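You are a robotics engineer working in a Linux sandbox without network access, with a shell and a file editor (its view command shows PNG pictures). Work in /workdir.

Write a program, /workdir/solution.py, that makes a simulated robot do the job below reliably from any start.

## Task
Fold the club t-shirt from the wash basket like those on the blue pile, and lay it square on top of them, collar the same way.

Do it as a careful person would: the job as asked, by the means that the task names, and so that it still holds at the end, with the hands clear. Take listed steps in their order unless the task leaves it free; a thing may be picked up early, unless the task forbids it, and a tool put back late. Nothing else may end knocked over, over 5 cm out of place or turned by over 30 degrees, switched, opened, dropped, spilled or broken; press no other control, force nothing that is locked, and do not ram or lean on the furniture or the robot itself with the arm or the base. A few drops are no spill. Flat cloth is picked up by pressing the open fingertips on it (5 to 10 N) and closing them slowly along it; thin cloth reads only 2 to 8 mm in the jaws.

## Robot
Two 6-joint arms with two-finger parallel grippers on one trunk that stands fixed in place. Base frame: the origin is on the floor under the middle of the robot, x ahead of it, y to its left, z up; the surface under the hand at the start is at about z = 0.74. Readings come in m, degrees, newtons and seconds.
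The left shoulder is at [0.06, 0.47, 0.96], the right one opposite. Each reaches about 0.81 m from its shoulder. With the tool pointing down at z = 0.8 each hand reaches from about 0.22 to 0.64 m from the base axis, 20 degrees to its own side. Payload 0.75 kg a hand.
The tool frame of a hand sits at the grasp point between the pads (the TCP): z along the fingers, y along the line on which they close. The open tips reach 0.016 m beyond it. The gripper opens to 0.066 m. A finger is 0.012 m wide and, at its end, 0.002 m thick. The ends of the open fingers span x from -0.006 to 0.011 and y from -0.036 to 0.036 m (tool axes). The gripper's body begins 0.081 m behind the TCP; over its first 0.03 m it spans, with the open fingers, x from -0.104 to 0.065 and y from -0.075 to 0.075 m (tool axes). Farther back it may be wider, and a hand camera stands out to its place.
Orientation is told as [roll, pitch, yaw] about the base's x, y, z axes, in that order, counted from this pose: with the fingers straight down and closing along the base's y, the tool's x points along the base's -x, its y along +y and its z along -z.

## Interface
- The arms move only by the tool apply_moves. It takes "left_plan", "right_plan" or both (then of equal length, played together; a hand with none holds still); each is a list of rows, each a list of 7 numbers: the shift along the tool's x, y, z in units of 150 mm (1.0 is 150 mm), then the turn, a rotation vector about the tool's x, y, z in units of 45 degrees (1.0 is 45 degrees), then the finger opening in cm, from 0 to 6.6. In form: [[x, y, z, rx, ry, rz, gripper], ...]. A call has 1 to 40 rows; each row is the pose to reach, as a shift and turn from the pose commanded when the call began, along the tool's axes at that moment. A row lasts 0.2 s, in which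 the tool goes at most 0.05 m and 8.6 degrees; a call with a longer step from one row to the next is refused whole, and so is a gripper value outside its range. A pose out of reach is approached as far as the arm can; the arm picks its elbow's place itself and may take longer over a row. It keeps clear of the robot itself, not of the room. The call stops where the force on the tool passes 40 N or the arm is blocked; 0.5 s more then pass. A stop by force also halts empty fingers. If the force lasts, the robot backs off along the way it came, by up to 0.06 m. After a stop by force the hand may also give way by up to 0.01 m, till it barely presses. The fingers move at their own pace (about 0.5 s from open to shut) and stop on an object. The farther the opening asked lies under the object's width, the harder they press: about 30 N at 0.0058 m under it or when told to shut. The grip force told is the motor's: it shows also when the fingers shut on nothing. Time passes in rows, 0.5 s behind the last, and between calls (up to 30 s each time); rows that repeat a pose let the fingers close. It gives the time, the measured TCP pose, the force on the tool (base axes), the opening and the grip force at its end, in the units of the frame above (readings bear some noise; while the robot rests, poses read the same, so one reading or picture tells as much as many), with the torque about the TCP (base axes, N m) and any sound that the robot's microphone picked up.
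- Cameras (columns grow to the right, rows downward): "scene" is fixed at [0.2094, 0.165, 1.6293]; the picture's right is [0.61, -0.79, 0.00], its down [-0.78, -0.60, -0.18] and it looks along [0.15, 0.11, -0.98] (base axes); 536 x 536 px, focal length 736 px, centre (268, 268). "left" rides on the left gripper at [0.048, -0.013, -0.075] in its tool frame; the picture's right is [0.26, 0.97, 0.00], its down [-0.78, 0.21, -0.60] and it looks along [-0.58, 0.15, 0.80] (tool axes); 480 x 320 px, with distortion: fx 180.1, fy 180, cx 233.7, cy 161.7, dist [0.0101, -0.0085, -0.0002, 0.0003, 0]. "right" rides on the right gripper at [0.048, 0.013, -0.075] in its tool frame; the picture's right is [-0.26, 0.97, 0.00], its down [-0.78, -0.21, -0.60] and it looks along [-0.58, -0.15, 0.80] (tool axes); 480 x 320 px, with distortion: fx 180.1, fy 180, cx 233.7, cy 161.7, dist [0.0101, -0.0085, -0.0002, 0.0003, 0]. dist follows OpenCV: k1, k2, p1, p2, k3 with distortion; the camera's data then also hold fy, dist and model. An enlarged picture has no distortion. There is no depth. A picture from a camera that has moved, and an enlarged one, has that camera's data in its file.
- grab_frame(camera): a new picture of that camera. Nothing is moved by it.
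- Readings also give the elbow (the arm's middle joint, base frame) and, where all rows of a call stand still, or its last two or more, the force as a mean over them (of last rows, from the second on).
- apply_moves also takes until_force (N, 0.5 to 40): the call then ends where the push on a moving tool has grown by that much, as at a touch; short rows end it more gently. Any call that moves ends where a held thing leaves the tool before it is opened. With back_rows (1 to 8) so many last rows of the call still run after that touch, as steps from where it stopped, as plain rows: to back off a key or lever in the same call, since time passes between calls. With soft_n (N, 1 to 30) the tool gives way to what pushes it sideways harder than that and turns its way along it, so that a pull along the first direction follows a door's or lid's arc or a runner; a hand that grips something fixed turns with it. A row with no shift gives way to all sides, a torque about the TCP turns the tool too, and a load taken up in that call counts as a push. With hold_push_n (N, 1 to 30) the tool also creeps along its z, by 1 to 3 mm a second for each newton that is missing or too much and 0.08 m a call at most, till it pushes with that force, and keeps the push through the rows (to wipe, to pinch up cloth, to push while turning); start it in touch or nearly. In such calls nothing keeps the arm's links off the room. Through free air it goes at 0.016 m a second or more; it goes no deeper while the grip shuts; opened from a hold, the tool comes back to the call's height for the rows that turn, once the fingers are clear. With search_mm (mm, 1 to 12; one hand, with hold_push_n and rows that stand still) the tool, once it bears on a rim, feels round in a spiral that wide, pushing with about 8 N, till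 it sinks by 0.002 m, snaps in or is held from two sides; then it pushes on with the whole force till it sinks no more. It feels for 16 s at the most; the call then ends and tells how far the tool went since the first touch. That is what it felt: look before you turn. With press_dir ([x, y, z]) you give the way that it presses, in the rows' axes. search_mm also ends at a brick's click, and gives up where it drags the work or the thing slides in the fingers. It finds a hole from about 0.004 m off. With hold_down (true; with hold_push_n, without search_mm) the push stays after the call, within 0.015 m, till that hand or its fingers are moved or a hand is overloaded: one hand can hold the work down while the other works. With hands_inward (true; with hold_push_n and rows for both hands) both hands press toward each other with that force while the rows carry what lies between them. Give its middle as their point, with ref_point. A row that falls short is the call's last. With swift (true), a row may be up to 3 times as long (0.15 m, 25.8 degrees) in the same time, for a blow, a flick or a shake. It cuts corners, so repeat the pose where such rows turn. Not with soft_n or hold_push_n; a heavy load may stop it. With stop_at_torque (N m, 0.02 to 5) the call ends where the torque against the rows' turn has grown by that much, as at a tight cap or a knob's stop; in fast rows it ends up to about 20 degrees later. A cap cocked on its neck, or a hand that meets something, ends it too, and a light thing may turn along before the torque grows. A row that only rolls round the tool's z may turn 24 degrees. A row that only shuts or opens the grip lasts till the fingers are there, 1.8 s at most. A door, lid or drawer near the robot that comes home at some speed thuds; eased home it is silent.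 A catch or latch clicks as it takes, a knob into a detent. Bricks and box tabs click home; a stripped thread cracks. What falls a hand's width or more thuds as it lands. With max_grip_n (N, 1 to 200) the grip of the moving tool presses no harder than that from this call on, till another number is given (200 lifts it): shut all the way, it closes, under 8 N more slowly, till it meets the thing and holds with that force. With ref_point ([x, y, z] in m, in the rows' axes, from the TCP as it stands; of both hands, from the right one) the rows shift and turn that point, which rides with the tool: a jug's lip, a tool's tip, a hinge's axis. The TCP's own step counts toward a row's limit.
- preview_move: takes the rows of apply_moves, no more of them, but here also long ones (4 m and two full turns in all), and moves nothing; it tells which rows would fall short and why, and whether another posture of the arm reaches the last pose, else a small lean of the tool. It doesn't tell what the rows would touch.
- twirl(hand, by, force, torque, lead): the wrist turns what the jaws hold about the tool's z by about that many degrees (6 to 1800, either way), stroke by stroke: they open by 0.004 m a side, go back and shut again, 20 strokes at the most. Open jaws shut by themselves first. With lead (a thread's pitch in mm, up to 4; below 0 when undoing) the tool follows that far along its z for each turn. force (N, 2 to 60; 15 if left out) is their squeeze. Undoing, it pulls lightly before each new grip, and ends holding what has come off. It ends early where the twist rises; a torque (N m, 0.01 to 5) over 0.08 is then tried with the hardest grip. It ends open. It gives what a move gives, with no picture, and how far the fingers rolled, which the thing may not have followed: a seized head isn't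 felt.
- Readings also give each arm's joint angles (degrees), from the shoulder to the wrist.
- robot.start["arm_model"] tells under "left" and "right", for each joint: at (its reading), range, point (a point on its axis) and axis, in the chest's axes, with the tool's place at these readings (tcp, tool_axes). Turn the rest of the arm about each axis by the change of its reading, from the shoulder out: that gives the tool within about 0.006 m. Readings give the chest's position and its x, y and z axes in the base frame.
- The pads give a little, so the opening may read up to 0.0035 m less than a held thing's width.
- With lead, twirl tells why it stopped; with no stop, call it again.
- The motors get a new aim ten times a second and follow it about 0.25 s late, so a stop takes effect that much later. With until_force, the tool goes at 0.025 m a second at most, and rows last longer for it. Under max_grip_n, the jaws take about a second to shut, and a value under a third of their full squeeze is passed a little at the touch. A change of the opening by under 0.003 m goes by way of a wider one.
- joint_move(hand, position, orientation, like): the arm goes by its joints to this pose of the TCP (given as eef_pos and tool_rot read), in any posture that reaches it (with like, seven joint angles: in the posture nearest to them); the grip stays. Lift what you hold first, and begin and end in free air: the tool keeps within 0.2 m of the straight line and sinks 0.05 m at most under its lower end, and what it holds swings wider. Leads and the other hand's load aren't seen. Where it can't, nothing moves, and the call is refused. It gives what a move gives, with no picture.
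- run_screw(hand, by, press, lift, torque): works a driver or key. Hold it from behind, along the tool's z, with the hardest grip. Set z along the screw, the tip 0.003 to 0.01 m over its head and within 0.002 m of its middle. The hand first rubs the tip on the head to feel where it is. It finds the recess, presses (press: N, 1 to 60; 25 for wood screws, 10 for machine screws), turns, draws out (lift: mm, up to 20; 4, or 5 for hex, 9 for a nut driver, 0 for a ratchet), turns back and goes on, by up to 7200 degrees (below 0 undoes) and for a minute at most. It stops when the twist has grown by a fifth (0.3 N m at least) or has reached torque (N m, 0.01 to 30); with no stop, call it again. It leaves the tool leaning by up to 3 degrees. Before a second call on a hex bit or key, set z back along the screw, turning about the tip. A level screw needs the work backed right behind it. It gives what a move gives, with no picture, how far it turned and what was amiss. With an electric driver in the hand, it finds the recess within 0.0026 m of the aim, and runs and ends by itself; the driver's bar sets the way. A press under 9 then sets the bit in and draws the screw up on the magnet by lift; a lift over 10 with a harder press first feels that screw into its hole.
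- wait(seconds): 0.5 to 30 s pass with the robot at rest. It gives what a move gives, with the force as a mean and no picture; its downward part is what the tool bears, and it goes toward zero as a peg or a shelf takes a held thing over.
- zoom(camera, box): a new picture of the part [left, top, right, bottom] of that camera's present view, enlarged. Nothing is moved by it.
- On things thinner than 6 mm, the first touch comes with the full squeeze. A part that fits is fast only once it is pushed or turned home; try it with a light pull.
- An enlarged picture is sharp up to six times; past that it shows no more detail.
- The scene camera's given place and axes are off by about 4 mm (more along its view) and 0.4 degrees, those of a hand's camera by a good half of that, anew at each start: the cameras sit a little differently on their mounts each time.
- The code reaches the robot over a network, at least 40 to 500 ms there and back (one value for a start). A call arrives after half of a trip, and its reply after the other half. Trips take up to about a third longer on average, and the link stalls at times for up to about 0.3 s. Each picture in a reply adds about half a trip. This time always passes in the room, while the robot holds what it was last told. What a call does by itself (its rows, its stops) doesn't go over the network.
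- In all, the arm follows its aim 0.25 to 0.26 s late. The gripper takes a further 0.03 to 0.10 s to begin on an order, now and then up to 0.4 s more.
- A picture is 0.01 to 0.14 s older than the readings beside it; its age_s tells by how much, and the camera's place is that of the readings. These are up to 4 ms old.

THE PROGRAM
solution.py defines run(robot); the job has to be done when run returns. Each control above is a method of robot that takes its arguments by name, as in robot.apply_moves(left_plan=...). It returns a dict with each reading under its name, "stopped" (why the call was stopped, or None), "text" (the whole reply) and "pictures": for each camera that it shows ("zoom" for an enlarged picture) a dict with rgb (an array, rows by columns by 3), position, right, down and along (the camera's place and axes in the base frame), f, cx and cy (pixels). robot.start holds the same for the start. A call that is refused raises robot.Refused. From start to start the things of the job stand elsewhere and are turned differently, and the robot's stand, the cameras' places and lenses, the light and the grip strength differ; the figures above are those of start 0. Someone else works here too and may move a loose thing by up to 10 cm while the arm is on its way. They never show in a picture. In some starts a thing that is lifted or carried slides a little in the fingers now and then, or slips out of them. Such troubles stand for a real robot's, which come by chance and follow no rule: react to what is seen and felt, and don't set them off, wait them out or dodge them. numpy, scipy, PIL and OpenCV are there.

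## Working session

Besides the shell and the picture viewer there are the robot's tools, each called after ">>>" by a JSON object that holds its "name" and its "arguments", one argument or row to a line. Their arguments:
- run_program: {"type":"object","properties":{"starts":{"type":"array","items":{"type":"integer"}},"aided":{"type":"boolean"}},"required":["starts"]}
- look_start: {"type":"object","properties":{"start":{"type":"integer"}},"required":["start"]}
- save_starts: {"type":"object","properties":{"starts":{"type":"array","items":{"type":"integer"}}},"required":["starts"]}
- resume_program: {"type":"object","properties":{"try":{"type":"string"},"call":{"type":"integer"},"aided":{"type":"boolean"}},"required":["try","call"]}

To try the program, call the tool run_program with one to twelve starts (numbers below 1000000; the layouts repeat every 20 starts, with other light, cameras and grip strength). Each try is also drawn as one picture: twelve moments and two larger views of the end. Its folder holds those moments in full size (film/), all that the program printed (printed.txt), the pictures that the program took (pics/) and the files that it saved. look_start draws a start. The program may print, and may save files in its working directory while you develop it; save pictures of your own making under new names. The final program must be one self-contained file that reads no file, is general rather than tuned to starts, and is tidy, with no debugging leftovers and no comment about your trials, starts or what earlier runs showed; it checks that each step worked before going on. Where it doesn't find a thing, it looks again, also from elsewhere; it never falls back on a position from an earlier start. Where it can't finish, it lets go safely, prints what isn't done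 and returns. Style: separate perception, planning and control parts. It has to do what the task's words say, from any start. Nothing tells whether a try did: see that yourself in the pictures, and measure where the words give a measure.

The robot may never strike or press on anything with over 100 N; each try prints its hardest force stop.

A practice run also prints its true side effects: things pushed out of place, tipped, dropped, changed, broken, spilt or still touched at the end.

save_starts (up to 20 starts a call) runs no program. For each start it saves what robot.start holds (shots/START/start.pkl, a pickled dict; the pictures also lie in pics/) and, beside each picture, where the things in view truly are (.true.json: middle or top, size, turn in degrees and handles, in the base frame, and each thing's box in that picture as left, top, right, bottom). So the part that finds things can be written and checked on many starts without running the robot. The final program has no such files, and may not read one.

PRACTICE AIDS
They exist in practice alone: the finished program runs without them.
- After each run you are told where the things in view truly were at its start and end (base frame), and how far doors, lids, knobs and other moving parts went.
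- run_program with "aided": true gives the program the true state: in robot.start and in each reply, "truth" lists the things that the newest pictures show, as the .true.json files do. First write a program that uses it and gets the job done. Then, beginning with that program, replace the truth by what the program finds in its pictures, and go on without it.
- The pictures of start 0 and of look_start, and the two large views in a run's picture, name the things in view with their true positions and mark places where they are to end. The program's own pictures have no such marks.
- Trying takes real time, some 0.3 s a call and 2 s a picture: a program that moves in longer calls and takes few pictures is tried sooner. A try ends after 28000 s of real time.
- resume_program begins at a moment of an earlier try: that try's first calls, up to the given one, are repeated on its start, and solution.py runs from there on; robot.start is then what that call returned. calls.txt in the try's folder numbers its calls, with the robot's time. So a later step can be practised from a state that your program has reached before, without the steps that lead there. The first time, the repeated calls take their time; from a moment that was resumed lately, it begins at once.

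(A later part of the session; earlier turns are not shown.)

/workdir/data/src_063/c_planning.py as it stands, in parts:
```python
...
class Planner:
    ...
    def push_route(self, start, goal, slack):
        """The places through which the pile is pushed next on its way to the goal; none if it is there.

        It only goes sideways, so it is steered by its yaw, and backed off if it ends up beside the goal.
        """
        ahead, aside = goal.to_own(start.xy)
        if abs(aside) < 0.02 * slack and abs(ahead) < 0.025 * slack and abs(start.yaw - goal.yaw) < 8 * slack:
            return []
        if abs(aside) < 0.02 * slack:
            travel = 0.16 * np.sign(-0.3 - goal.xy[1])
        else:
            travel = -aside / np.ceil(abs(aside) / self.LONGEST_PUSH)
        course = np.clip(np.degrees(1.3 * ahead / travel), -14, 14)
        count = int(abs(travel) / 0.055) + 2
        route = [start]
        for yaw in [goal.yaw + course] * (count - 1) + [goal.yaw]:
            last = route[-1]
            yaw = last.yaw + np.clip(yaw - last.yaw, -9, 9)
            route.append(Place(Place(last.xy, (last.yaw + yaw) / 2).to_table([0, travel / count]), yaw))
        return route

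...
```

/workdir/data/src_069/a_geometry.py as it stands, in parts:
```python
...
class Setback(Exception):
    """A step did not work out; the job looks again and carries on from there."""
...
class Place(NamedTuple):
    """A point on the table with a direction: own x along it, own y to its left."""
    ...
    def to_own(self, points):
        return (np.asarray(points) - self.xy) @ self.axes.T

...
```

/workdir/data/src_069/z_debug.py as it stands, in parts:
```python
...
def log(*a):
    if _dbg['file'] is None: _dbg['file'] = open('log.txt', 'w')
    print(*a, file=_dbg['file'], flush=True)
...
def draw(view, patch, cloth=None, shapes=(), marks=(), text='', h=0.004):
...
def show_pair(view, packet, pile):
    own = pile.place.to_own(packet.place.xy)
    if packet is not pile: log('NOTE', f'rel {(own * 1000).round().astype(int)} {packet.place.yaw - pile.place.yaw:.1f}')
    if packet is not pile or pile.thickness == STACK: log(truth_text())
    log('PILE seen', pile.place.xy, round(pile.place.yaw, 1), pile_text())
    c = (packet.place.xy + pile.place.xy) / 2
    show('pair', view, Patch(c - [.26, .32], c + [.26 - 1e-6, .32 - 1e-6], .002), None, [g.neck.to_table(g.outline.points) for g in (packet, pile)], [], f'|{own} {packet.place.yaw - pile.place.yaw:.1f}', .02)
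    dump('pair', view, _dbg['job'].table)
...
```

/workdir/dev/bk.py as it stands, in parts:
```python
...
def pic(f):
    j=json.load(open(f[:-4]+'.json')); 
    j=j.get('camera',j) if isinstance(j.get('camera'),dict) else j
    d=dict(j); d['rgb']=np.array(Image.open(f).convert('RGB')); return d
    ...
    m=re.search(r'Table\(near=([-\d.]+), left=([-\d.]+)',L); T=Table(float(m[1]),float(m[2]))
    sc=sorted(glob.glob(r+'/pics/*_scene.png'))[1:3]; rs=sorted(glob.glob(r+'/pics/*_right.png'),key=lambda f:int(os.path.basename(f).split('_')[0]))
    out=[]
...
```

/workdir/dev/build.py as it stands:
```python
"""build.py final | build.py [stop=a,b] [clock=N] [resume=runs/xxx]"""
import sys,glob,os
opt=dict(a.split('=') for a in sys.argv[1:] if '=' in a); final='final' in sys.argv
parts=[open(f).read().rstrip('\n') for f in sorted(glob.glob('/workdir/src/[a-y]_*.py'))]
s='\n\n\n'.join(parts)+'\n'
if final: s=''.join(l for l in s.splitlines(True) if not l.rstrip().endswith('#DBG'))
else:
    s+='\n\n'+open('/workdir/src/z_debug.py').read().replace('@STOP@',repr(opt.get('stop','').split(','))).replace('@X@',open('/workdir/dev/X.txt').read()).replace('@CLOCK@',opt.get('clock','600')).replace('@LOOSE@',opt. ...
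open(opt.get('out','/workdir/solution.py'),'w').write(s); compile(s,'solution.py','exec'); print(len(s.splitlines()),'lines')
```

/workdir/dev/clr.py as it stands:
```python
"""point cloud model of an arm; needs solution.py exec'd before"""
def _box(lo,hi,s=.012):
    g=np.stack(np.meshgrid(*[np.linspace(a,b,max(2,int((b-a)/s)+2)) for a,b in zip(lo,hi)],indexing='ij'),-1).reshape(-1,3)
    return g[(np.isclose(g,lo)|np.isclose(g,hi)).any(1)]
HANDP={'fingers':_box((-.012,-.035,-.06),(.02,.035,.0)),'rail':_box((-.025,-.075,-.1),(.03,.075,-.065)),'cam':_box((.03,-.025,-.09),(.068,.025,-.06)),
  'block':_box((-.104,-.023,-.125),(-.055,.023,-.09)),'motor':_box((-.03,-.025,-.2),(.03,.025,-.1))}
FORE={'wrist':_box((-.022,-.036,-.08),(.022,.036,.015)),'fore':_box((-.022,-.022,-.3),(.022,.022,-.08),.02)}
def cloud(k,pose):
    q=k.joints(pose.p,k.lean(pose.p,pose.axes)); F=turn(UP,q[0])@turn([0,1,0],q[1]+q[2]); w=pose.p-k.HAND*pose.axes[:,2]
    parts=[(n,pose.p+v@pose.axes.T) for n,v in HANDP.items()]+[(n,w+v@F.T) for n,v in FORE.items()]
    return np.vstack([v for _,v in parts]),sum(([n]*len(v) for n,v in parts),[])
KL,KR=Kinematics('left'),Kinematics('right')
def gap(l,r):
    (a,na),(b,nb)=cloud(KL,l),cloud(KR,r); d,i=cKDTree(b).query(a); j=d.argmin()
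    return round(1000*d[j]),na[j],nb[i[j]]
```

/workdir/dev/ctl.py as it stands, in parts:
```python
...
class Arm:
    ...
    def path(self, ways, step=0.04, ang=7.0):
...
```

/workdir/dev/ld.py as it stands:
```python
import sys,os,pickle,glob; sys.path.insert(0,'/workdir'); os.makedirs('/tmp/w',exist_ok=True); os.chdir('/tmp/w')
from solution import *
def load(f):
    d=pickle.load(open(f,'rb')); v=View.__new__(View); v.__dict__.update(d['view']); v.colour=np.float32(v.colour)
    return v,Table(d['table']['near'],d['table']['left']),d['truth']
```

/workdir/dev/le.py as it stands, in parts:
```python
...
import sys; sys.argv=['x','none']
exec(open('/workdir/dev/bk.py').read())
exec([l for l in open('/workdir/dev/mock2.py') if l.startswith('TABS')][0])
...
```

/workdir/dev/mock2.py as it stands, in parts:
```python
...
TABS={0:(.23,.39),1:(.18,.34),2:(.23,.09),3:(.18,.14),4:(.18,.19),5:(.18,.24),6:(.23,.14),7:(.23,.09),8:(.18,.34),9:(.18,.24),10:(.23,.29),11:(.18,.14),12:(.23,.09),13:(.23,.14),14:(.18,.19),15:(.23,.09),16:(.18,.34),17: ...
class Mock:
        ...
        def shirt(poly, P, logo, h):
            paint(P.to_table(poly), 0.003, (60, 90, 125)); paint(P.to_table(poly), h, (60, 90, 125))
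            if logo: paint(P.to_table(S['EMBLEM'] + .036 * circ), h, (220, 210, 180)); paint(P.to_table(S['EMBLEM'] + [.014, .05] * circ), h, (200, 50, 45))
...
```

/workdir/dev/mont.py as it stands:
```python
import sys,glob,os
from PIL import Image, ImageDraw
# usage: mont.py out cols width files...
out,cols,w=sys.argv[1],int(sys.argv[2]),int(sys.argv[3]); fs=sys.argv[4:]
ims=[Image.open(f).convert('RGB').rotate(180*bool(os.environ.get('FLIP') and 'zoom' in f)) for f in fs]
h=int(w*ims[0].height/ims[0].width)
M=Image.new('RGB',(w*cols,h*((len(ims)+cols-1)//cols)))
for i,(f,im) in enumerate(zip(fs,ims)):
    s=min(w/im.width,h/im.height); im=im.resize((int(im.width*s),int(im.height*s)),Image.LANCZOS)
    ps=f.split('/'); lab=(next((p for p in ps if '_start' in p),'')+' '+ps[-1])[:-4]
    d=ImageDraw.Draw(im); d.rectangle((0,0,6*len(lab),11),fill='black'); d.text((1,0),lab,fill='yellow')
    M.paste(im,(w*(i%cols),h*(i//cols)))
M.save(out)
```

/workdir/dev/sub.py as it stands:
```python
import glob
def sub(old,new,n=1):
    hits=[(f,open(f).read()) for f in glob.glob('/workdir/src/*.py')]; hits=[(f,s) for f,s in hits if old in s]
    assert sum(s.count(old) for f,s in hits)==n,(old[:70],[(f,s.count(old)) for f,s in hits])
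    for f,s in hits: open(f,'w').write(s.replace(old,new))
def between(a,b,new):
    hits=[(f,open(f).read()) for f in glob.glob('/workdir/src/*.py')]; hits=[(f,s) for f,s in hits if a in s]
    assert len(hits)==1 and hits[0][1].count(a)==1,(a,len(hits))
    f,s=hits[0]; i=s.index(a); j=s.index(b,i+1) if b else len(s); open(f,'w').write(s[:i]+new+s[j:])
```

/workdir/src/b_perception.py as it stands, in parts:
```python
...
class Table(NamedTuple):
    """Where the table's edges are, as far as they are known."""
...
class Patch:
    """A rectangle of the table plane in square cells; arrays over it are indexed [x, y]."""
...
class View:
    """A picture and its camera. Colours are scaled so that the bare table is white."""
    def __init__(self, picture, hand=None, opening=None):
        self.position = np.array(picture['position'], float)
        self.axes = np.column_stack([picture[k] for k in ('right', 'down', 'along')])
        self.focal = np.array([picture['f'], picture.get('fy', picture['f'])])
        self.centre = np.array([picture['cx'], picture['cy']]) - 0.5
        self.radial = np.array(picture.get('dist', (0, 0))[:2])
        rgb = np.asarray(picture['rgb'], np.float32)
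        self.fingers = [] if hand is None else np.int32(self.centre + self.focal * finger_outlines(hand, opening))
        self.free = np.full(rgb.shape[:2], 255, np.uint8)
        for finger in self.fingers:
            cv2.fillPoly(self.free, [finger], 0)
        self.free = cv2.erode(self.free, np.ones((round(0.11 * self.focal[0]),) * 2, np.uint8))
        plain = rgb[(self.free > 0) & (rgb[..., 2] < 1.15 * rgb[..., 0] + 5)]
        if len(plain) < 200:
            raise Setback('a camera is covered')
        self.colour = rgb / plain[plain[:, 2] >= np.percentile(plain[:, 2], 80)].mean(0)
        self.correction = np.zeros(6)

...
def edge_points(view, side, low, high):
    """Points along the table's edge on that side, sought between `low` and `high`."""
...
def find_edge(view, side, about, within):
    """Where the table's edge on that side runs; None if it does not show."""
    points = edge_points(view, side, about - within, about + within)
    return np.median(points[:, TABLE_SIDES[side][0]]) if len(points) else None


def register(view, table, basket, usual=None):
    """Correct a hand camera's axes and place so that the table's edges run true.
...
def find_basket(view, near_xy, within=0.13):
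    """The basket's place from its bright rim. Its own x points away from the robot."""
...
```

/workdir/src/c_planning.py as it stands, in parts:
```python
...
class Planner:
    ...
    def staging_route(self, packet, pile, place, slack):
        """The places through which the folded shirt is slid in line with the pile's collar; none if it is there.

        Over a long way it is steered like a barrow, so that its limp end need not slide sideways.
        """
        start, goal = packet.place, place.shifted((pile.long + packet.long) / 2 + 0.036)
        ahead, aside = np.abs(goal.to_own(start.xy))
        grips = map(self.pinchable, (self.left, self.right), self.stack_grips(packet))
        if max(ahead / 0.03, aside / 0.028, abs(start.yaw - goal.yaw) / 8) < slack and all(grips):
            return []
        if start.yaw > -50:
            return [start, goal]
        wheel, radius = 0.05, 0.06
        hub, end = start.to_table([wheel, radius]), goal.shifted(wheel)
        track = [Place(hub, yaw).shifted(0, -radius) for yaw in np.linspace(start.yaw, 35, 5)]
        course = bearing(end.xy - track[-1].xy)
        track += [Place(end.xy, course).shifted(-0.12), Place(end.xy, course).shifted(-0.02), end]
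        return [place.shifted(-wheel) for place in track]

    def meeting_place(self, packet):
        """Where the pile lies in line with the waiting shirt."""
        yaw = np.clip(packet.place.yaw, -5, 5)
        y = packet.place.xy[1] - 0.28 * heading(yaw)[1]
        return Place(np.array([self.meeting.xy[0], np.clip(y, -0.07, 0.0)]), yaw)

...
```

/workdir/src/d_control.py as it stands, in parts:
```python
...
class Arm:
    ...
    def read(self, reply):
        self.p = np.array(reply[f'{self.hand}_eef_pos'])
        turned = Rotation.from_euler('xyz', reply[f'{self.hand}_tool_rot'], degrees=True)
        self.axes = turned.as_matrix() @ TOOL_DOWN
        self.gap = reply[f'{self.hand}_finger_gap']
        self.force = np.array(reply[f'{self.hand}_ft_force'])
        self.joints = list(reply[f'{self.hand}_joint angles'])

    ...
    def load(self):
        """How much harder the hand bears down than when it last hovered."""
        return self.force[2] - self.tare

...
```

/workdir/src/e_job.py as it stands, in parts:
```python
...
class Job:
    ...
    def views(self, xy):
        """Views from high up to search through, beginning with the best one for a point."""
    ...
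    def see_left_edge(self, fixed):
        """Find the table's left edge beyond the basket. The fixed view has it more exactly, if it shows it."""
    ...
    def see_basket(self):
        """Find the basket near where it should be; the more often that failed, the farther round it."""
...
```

```bash
cd /workdir; cat > /tmp/t.py <<'EOF'
import sys; sys.argv=['x','none']
exec(open('/workdir/dev/bk.py').read())
r='/workdir/runs/066_start286'; key=lambda f:int(os.path.basename(f).split('_')[0]); solution.log=print
rs=[f for f in sorted(glob.glob(r+'/pics/*_right.png'),key=key) if pic(f)['position'][2]>1.4 and pic(f)['position'][0]<.2]
T=Table(.2294); B=Place(np.array([.42,-.07]),20); ims=[]
for f in rs[:1]+rs[-1:]:
    v=View(pic(f),'right',6.6); register(v,T,B); print(f,find_edge(v,'left',.28,.25))
    ims.append(draw(v,Patch((.05,-.6),(1,.6),.0025),None,[edge_points(v,'left',.03,.53)]))
cv2.imwrite('/tmp/a.png',np.hstack(ims)[...,::-1])
EOF
python3 -W ignore /tmp/t.py
```

```text
register [-6.3  3.5 -2.5] own [-6.9 -2.9  1.4] {'near': (188, 0.0, 0.001), 'far': (79, -0.0, 0.005)} [ 0.013  0.    -0.006]
/workdir/runs/066_start286/pics/039_right.png 0.046000000448763484
register [-6.1  3.4 -2.5] own [-6.7 -2.9  1.4] {'near': (190, -0.0, 0.001), 'far': (76, -0.001, 0.005)} [ 0.011  0.    -0.005]
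/workdir/runs/066_start286/pics/265_right.png 0.04600000029276694
```

View /tmp/a.png

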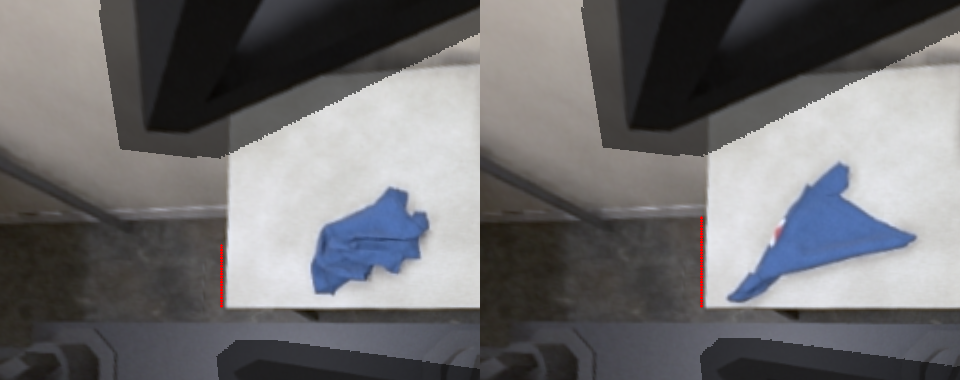

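```bash
cd /workdir; cat > /tmp/t.py <<'EOF'
import sys; sys.argv=['x','none']
exec(open('/workdir/dev/bk.py').read())
exec([l for l in open('/workdir/dev/mock2.py') if l.startswith('TABS')][0])
done=set()
for r in sorted(glob.glob('/workdir/runs/0[3-6]*')):
    n=int(r.split('start')[-1].split('_')[0]); near,end=TABS[n%20]
    sc=sorted(glob.glob(r+'/pics/00[1-9]_scene.png'))
    if not sc or n in done or not os.path.exists(r+'/log.txt'): continue
    L=open(r+'/log.txt').read(); m=re.search(r'Table\(near=([-\d.]+), left=([-\d.]+)',L)
    if 'resumed' in L or not m: continue
    done.add(n)
    b=[t for t in json.load(open(f'/workdir/shots/{n%20}/pics/000_scene.true.json'))['things'] if 'wash' in t['name']][0]
    fx=View(pic(sc[0])); a=find_edge(fx,'near',.25,.2); f=find_edge(fx,'far',a+.59,.05); l=find_edge(fx,'left',b['centre'][1]+.37,.25)
    print(f"{n}: cx{fx.position[0]:.2f} n{1000*(a-near):.0f} f{f and round(1000*(f-.604-near))} l{l and round(1000*(l-float(m[2])))},{float(m[2])-b['centre'][1]:.2f}",end=' | ')
EOF
python3 -W ignore /tmp/t.py
```

```text
120: cx0.09 n1 f-7 l1,0.16 | 121: cx0.25 n3 f-4 l0,0.19 | 123: cx0.21 n6 fNone l-1,0.25 | 125: cx0.29 n8 fNone l1,0.23 | 132: cx0.14 n10 f16 l1,0.23 | 139: cx0.28 n2 fNone l1,0.22 | 140: cx0.17 n6 fNone l0,0.17 | 142: cx0.12 n-6 f-11 l1,0.19 | 143: cx0.22 n4 fNone l1,0.24 | 144: cx0.08 n3 f-15 l0,0.21 | 148: cx0.15 n-1 fNone l-1,0.22 | 150: cx0.12 n-5 f-5 l0,0.19 | 162: cx0.15 n10 f10 l1,0.19 | 163: cx0.41 n3 fNone l1,0.25 | 164: cx0.54 n7 fNone l-1,0.20 | 166: cx0.41 n6 fNone l1,0.22 | 168: cx0.28 n10 fNone l0,0.23 | 170: cx0.15 n-4 f0 l0,0.19 | 180: cx0.14 n-2 f-10 l0,0.17 | 181: cx0.18 n11 f7 l0,0.18 | 182: cx0.15 n-6 fNone l-1,0.18 | 183: cx0.13 n1 f-11 l0,0.24 | 185: cx0.19 n8 fNone l-2,0.23 | 186: cx0.12 n-2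 f0 l-2,0.23 | 202: cx0.15 n-2 f-13 l0,0.19 | 203: cx0.17 n6 fNone l1,0.24 | 204: cx0.07 n16 f13 l1,0.21 | 207: cx0.26 n-2 fNone l0,0.17 | 208: cx0.08 n4 f-11 l1,0.22 | 210: cx0.13 n2 fNone l0,0.18 | 220: cx0.53 n-1 fNone l-2,0.18 | 222: cx0.54 n-2 fNone l1,0.19 | 223: cx0.13 n6 f2 l1,0.24 | 227: cx0.25 n2 f2 l-1,0.18 | 229: cx0.57 n2 fNone l1,0.22 | 238: cx0.08 n-1 f-8 l1,0.24 | 240: cx0.13 n2 f-1 l-1,0.17 | 242: cx0.17 n2 f-2 l1,0.20 | 244: cx0.15 n7 f2 l-1,0.21 | 249: cx0.16 n2 fNone l-1,0.21 | 250: cx0.23 n6 fNone l0,0.18 | 255: cx0.08 n3 f7 l1,0.20 | 260: cx0.14 n6 f-2 l1,0.17 | 262: cx0.60 n9 fNone l0,0.19 | 264: cx0.12 n0 f-16 l1,0.20 | 269: cx0.03 n20 f0 l1,0.22 | 270: cx0.18 n-2 f-10 l0,0.18 | 273: cx0.37 n-2 fNone l0,0.23 | 281: cx0.11 n4 f-3 l0,0.20 | 283: cx0.10 n8 fNone l1,0.24 | 286: cx0.14 n-1 f-1 l-2,0.23 | 287: cx0.20 n-2 fNone l1,0.17 | 292: cx-0.02 n-2 f-9 l1,0.23 | 298: cx0.37 n10 fNone l-1,0.25 | 300: cx0.41 n2 fNone l1,0.18 | 302: cx0.17 n2 f-7 l1,0.19 | 304: cx0.18 n7 f1 l0,0.22 | 305: cx0.02 n11 f-5 l1,0.23 | 308: cx0.09 n12 f1 l-1,0.22 | 309: cx0.15 n-1 fNone l1,0.21 | 311: cx0.17 n1 f-3 l1,0.22 | 314: cx0.12 n5 fNone l0,0.18 | 315: cx0.57 n2 fNone l0,0.20 | 316: cx0.15 n14 fNone l-2,0.21 | 317: cx0.01 n24 f9 l-1,0.20 | 319: cx0.15 n2 f-2 l-1,0.22 | 400: cx0.12 n6 f2 l1,0.18 | 401: cx0.13 n6 f3 l0,0.19 | 402: cx0.31 n-6 fNone l0,0.18 | 403: cx0.09 n11 f1 l1,0.24 | 404: cx0.12 n4 f-8 l1,0.20 | 405: cx0.07 n12 f-4 l-2,0.23 | 406: cx0.06 n-10 f-14 l1,0.21 | 407: cx0.25 n-2 fNone l-1,0.18 | 408: cx0.13 n0 f-7 lNone,-0.14 | 409: cx0.54 n1 fNone l0,0.22 | 410: cx0.15 n-3 f-7 l0,0.19 | 411: cx0.16 n6 f-1 l1,0.21 | 
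```

```bash
cd /workdir/dev; cat > /tmp/p.py <<'EOF'
exec(open('sub.py').read())
between('    def see_left_edge(self, fixed):','    def see_basket(self):','''    def see_left_edge(self, fixed):
        """Find the table's left edge beyond the basket: in the fixed view, or else from the hand."""
        left = find_edge(fixed, 'left', self.basket.xy[1] + 0.37, 0.25)
        if left is not None:
            return left
        for view in self.views(self.basket.xy):
            basket = find_basket(view, self.basket.xy)
            left = basket and find_edge(view, 'left', basket.xy[1] + 0.37, 0.25)
            if left is not None:
                return left + self.basket.xy[1] - basket.xy[1]
        raise Setback("the table's left edge is not in sight")

''')
EOF
python3 -c "exec(open('/tmp/p.py').read())"; cd ..; python3 dev/build.py clock=1300; cat > /tmp/t.py <<'EOF'
import sys; sys.argv=['x','none']
exec(open('/workdir/dev/bk.py').read())
r='/workdir/runs/069_start408/pics/'; solution.log=print
fx=View(pic(r+'004_scene.png')); T=Table(find_edge(fx,'near',.25,.2)); B=find_basket(fx,np.array([T.near+.25,0]),.4)
for f in ('025','034'):
    v=View(pic(r+f+'_right.png'),'right',6.6); register(v,T,B); b=find_basket(v,B.xy); print(find_edge(v,'left',b.xy[1]+.37,.25)+B.xy[1]-b.xy[1])
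EOF
python3 -W ignore /tmp/t.py; (TURN=60 timeout 560 python3 -W ignore dev/mock2.py 12 0 | grep -v close > /tmp/m1.txt 2>&1 &) ; timeout 560 python3 -W ignore dev/mock2.py 19 0 7| grep -v close; cat /tmp/m1.txt; for n in 19 0 7; do grep "^PILE seen\|^basket\|^Table" /tmp/mock$n/log.txt | sed 's/PILE seen//; s/Place(xy=array//' | tr -s ' ' | tr '\n' ' '; echo; done
```

```text
2105 lines
basket 0.82 Place(xy=array([0.438, 0.116]), yaw=20)
register [-0.5 -0.6 -0.3] own [-0.5  0.6 -0.1] {'near': (146, 0.0, 0.001), 'far': (161, -0.0, 0.001)} [-0.009  0.     0.006]
basket 0.47 Place(xy=array([0.434, 0.127]), yaw=20)
0.34188666722471434
register [-0.5 -0.6 -0.3] own [-0.5  0.6 -0.1] {'near': (148, 0.0, 0.001), 'far': (161, -0.0, 0.001)} [-0.009  0.     0.006]
basket 0.47 Place(xy=array([0.434, 0.127]), yaw=20)
0.34261914286549694
19 state 8 time 382 basket [-0.003 -0.001] pile [-0.008  0.003] 3 slip 0.012
0 state 8 time 358 basket [ 0.001 -0.002] pile [-0.011  0.003] 3 slip 0.016
7 state 8 time 391 basket [ 0.009 -0.001] pile [0.001 0.027] 3 slip 0.017
12 state 8 time 408 basket [ 0.004 -0.001] pile [0.002 0.006] 2 slip 0.016
0 state 8 time 371 basket [-0.002 -0.001] pile [-0.01   0.004] 3 slip 0.015
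basket 0.69 ([0.457, 0.071]), yaw=-34) Table(near=0.2292214250849105, left=0.2899782555246584) basket 0.7 ([0.459, 0.073]), yaw=-34) basket 0.79 ([0.461, 0.002]), yaw=0) basket 1.0 ([ 0.686, -0.645]), yaw=0)  [ 0.43 -0.691] 1.0   [ 0.407 -0.49 ] 0.0   [ 0.371 -0.283] 3.6   [ 0.36 -0.059] -0.5   [ 0.36 -0.059] -0.6   [ 0.356 -0.063] -0.7   [ 0.362 -0.155] -0.0   [ 0.37 -0.404] -4.0   [ 0.416 -0.664] 3.3   [ 0.418 -0.689] 2.9  basket 1.0 ([ 0.685, -0.646]), yaw=0) basket 0.77 ([ 0.47 , -0.004]), yaw=0) basket 0.71 ([0.458, 0.072]), yaw=-34)  [ 0.419 -0.698] 3.0  
basket 0.96 ([0.418, 0.221]), yaw=-8) Table(near=0.2290949301433418, left=0.39069674219301653) basket 0.94 ([0.417, 0.22 ]), yaw=-8) basket 0.77 ([ 0.461, -0.001]), yaw=0) basket 0.99 ([ 0.683, -0.642]), yaw=0)  [ 0.43 -0.589] 1.0   [ 0.4 -0.333] 0.0   [ 0.362 -0.061] 0.2   [ 0.362 -0.062] 0.4   [ 0.359 -0.065] 0.4   [ 0.365 -0.155] 0.2   [ 0.378 -0.352] -3.8   [ 0.415 -0.563] 3.3   [ 0.416 -0.585] 2.8  basket 0.74 ([ 0.667, -0.739]), yaw=60) basket 0.82 ([ 0.63 , -0.311]), yaw=20) basket 0.77 ([ 0.464, -0.001]), yaw=0) basket 0.85 ([0.416, 0.211]), yaw=-8)  [ 0.417 -0.586] 2.8  
basket 0.93 ([ 0.43 , -0.085]), yaw=-16) Table(near=0.22878267471427927, left=0.08987082184984216) basket 0.94 ([ 0.429, -0.083]), yaw=-16) basket 0.99 ([ 0.686, -0.648]), yaw=0)  [ 0.43 -0.894] 0.9   [ 0.396 -0.63 ] 0.0   [ 0.363 -0.353] -0.6   [ 0.36 -0.212] -0.2   [ 0.36 -0.061] -0.3   [ 0.359 -0.06 ] -0.2   [ 0.356 -0.063] -0.3   [ 0.361 -0.154] 0.0   [ 0.371 -0.381] -4.1   [ 0.383 -0.62 ] -0.8   [ 0.428 -0.868] 3.1  basket 1.0 ([ 0.685, -0.652]), yaw=0) basket 0.85 ([ 0.437, -0.087]), yaw=-16)  [ 0.428 -0.864] 3.0  
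```

```bash
cd /workdir; F=""; for n in 400 401 402 403 404 405 406 407 409 410 411; do F="$F $(ls runs/069_start$n/d*_top.png | tail -1)"; done; python3 dev/mont.py /tmp/a.png 4 330 $F $(ls runs/069_start406/d*_top.png | head -1)
```

```text
(no output)
```

View /tmp/a.png

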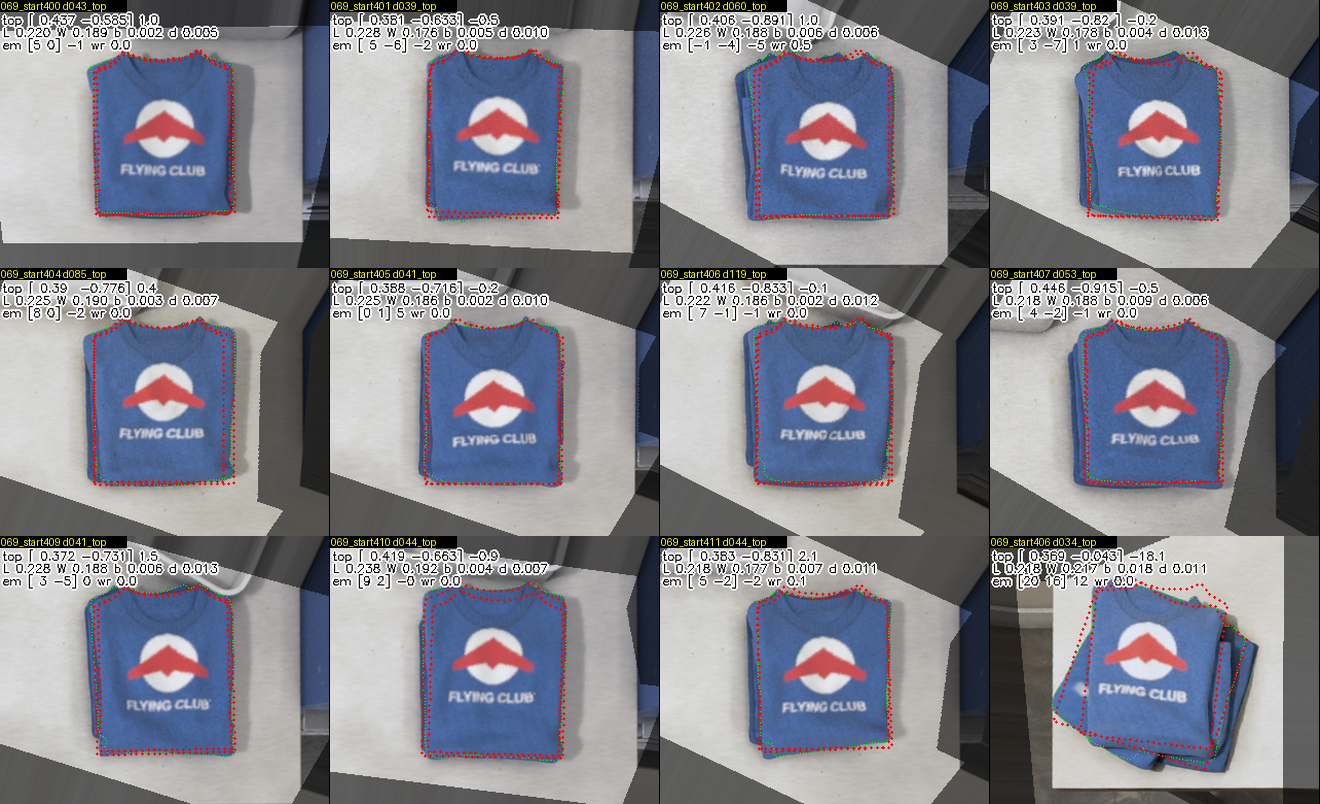

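```bash
cd /workdir; sed -n 313,372p runs/069_start406/log.txt | grep -v "^register\|^follow\|^$" | cut -c1-110 | awk '!/ 1\.4[56]/'; ls runs/069_start406/d0[23]*.png | tr '\n' ' '; python3 dev/mont.py /tmp/a.png 4 330 runs/069_start406/d02[89]*.png runs/069_start406/d03[1-7]*.png runs/069_start406/d04[01]*.png $(ls runs/069_start406/d*_pile.png | tail -1)
```

```text
NOTE push err [ 19 -12] -1.8
STEP stack at 403.6
NOTE rel [240  19] 3.0
PILE seen [ 0.381 -0.043] -6.8 
  413.6 l [0.48  0.065 0.882] e[ -6   4 -11] F[-2  1  0] tilt 32 gap 39.7 q[ 38  35  80  27  43 -52] t3
  413.6 r [ 0.466 -0.153  0.882] e[-4  2 -5] F[1 0 0] tilt 32 gap 40.0 q[ 32  24  99  32  35 -58] t3
  415.0 l [0.53  0.016 0.812] e[ -4   8 -12] F[-3  4  2] tilt 32 gap 39.7 q[ 38  56  56  25  46 -49] t2
  415.0 r [ 0.522 -0.11   0.812] e[ -5  -8 -12] F[-2 -2  0] tilt 32 gap 40.0 q[ 32  42  83  33  34 -58] t2
shift left [0.004 0.008] 0.021
shift right [0.008 0.008] 0.032
  417.1 l [0.538 0.016 0.785] e[ 2  5 -3] F[-3  2  7] tilt 32 gap 39.7 q[ 38  60  51  26  46 -50] t9
  417.1 r [ 0.535 -0.094  0.784] e[ -4  -8 -11] F[-2 -2  1] tilt 32 gap 40.0 q[ 32  48  76  32  34 -57] t9
  418.3 l [0.533 0.019 0.773] e[ 7  4 -2] F[ 3 -1  7] tilt 32 gap 39.7 q[ 38  60  53  27  43 -52] t12
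  418.3 r [ 0.534 -0.094  0.768] e[ 2 -4  0] F[-4 -2 10] tilt 32 gap 39.7 q[ 32  50  76  33  32 -58] t12
  419.2 l [0.533 0.019 0.77 ] e[7 4 1] F[2 0 8] tilt 32 gap 39.7 q[ 38  60  53  27  43 -52] t10
  420.2 l [0.533 0.019 0.767] e[7 4 3] F[ 2  1 10] tilt 32 gap 39.7 q[ 38  60  54  27  42 -52] t12
  421.2 l [0.533 0.019 0.764] e[7 3 6] F[ 0  1 10] tilt 32 gap 39.7 q[ 38  60  54  27  42 -52] t12
  422.2 l [0.533 0.019 0.762] e[8 3 9] F[-2  3 12] tilt 32 gap 39.7 q[ 38  60  54  28  42 -52] t13
  423.9 l [0.533 0.019 0.762] e[8 2 8] F[ 0  2 12] tilt 32 gap 7.4 q[ 38  60  54  28  41 -53] t23
  423.9 r [ 0.534 -0.094  0.768] e[0 0 0] F[0 0 6] tilt 32 gap 7.0 q[ 33  50  75  34  32 -58] t23
  425.8 l [0.482 0.02  0.895] e[ -7  -2 -24] F[ 4 -4 -1] tilt 32 gap 7.0 q[ 42  43  66  24  49 -48] t17
  425.8 r [ 0.47  -0.112  0.89 ] e[ -4  -1 -19] F[ 3  4 -1] tilt 32 gap 7.0 q[ 36  28  93  26  35 -46] t17
  428.4 l [0.299 0.042 0.818] e[-1 -2 -1] F[ 0 -3  0] tilt 32 gap 7.0 q[ 57  26 110  39  17 -55] t24
  428.4 r [ 0.287 -0.09   0.817] e[-2  0 -3] F[1 3 0] tilt 26 gap 7.0 q[ 58  20 119   9  15 -14] t24
  430.4 l [0.288 0.053 0.938] e[ -4   4 -18] F[-1  0  0] tilt 32 gap 40.0 q[ 57  11 109  20  34 -34] t14
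  430.4 r [ 0.275 -0.099  0.937] e[ -5  -6 -17] F[ 0  0 -1] tilt 26 gap 40.0 q[ 59   4 116   4  36  -7] t14
STEP inspect at 430.4
  433.7 l [0.25 0.6  1.07] e[ 3 -2 -6] F[1 0 2] tilt 0 gap 36.2 q[-34 -23 112   0  92  -4] t2
FOLDED |top [ 0.369 -0.043] -18.1|L 0.218 W 0.217 b 0.018 d 0.011|em [20 16] 12 wr 0.0 
PILE 
NOTE on pile [ 9. 12.]
NOTE wrong width 1.4, collar off the middle 0.8, askew 1.1, sticking out 1.2
STEP start_over at 437.1
  445.9 r [ 0.381 -0.043  0.949] e[-3  0 -6] F[-1  0  1] tilt 0 gap 45.1 q[53 39 54  0 88  1] t2
  447.2 r [ 0.381 -0.043  0.879] e[-4 -2 -8] F[ 1 -1  0] tilt 0 gap 45.1 q[53 41 64  0 76  0] t1
shift right [0.002 0.008] 0.028
  449.0 r [ 0.387 -0.034  0.83 ] e[-3 -3 -7] F[1 0 1] tilt 0 gap 45.1 q[53 47 62  0 72  0] t2
  450.0 r [ 0.386 -0.032  0.82 ] e[-2 -3 -7] F[ 0 -1  1] tilt 0 gap 45.1 q[53 48 62  0 70  0] t7
  451.0 r [ 0.386 -0.032  0.817] e[-2 -3 -7] F[-1  0  1] tilt 0 gap 45.1 q[53 48 62  0 70  0] t9
  452.0 r [ 0.386 -0.032  0.814] e[-2 -3 -6] F[-1 -1  3] tilt 0 gap 45.1 q[53 48 62  0 70  0] t11
  452.9 r [ 0.386 -0.032  0.811] e[-2 -3 -4] F[-2 -2  4] tilt 0 gap 45.1 q[53 48 62  0 70  0] t11
  454.0 r [ 0.386 -0.032  0.808] e[-1 -2 -1] F[-2 -2  7] tilt 0 gap 45.1 q[53 48 62  0 69  0] t12
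  456.1 r [ 0.386 -0.032  0.808] e[-2 -1 -3] F[0 0 9] tilt 0 gap 1.9 q[53 49 62  0 69  0] t27
  457.7 r [ 0.386 -0.032  0.99 ] e[ -1  -3 -12] F[-2 -3 -1] tilt 0 gap 1.9 q[ 53  44  38   0 100   0] t15
  460.0 r [ 0.5  -0.12  1.24] e[  4   6 -27] F[ 0  0 -1] tilt 44 gap 1.6 q[39 26 32  0 81  0] t12
  463.8 r [ 0.62 -0.18  0.79] e[-6 -1 -9] F[-4 -2  2] tilt 10 gap 1.6 q[28 66 32  0 72  0] t19
  466.0 r [ 0.62 -0.18  0.91] e[ -3  -2 -25] F[-1  0  0] tilt 14 gap 60.2 q[27 59 27  0 82  0] t15
STEP return_pile at 466.0
runs/069_start406/d020_strip.png runs/069_start406/d021_close.png runs/069_start406/d022_close.png runs/069_start406/d023_packet.png runs/069_start406/d024_packet.png runs/069_start406/d025_packet.png runs/069_start406/d026_pile.png runs/069_start406/d027_pair.png runs/069_start406/d028_pair.png runs/069_start406/d029_pair.png runs/069_start406/d030_pair.png runs/069_start406/d031_pair.png runs/069_start406/d032_close.png runs/069_start406/d033_close.png runs/069_start406/d034_top.png runs/069_start406/d035_close.png runs/069_start406/d036_pair.png runs/069_start406/d037_pair.png runs/069_start406/d038_pair.png runs/069_start406/d039_pair.png 
```

View /tmp/a.png

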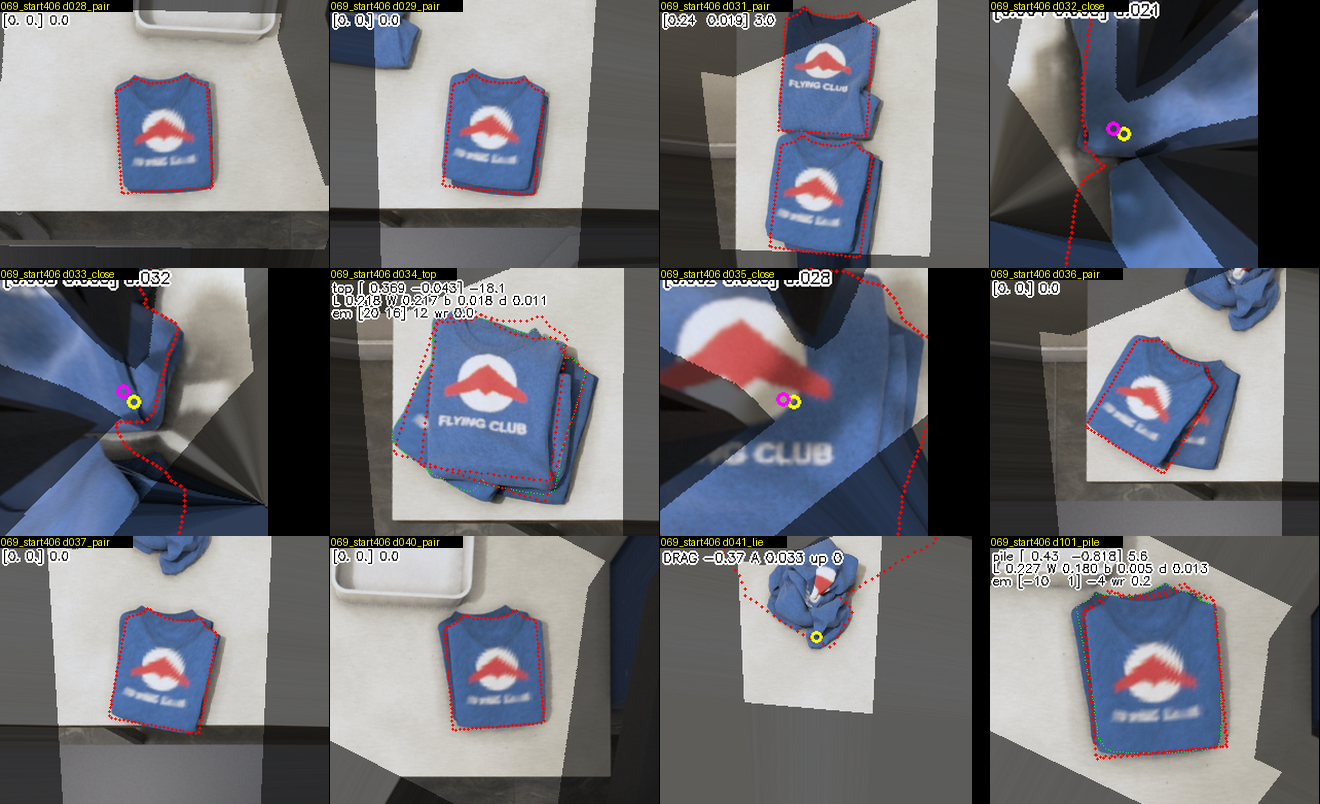

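```bash
cd /workdir/dev; cat > /tmp/p.py <<'EOF'
exec(open('sub.py').read())
sub("""        ahead, aside = np.abs(goal.to_own(start.xy))
""","""        ahead, aside = goal.to_own(start.xy)
""")
sub("""        if max(ahead / 0.03, aside / 0.028, abs(start.yaw - goal.yaw) / 8) < slack and all(grips):""",
"""        if max(ahead / 0.03, -ahead / 0.023, abs(aside) / 0.028, abs(start.yaw - goal.yaw) / 8) < slack and all(grips):""")
sub("""        \"\"\"Where the pile lies in line with the waiting shirt.\"\"\"""","""        \"\"\"Where the pile lies in line with the waiting shirt, with room to spare between the two.\"\"\"""")
sub("return Place(np.array([self.meeting.xy[0], np.clip(y, -0.07, 0.0)]), yaw)","return Place(np.array([self.meeting.xy[0] - 0.007, np.clip(y, -0.07, 0.0)]), yaw)")
EOF
python3 -c "exec(open('/tmp/p.py').read())"; cd ..; python3 dev/build.py final; python3 dev/lint.py; python3 dev/build.py clock=1300; timeout 300 python3 -W ignore dev/mock2.py 15 | grep -v close; cp -r src data/src_070
```

```text
1946 lines
2105 lines
15 state 8 time 391 basket [ 0.009 -0.001] pile [0.001 0.026] 3 slip 0.017
```

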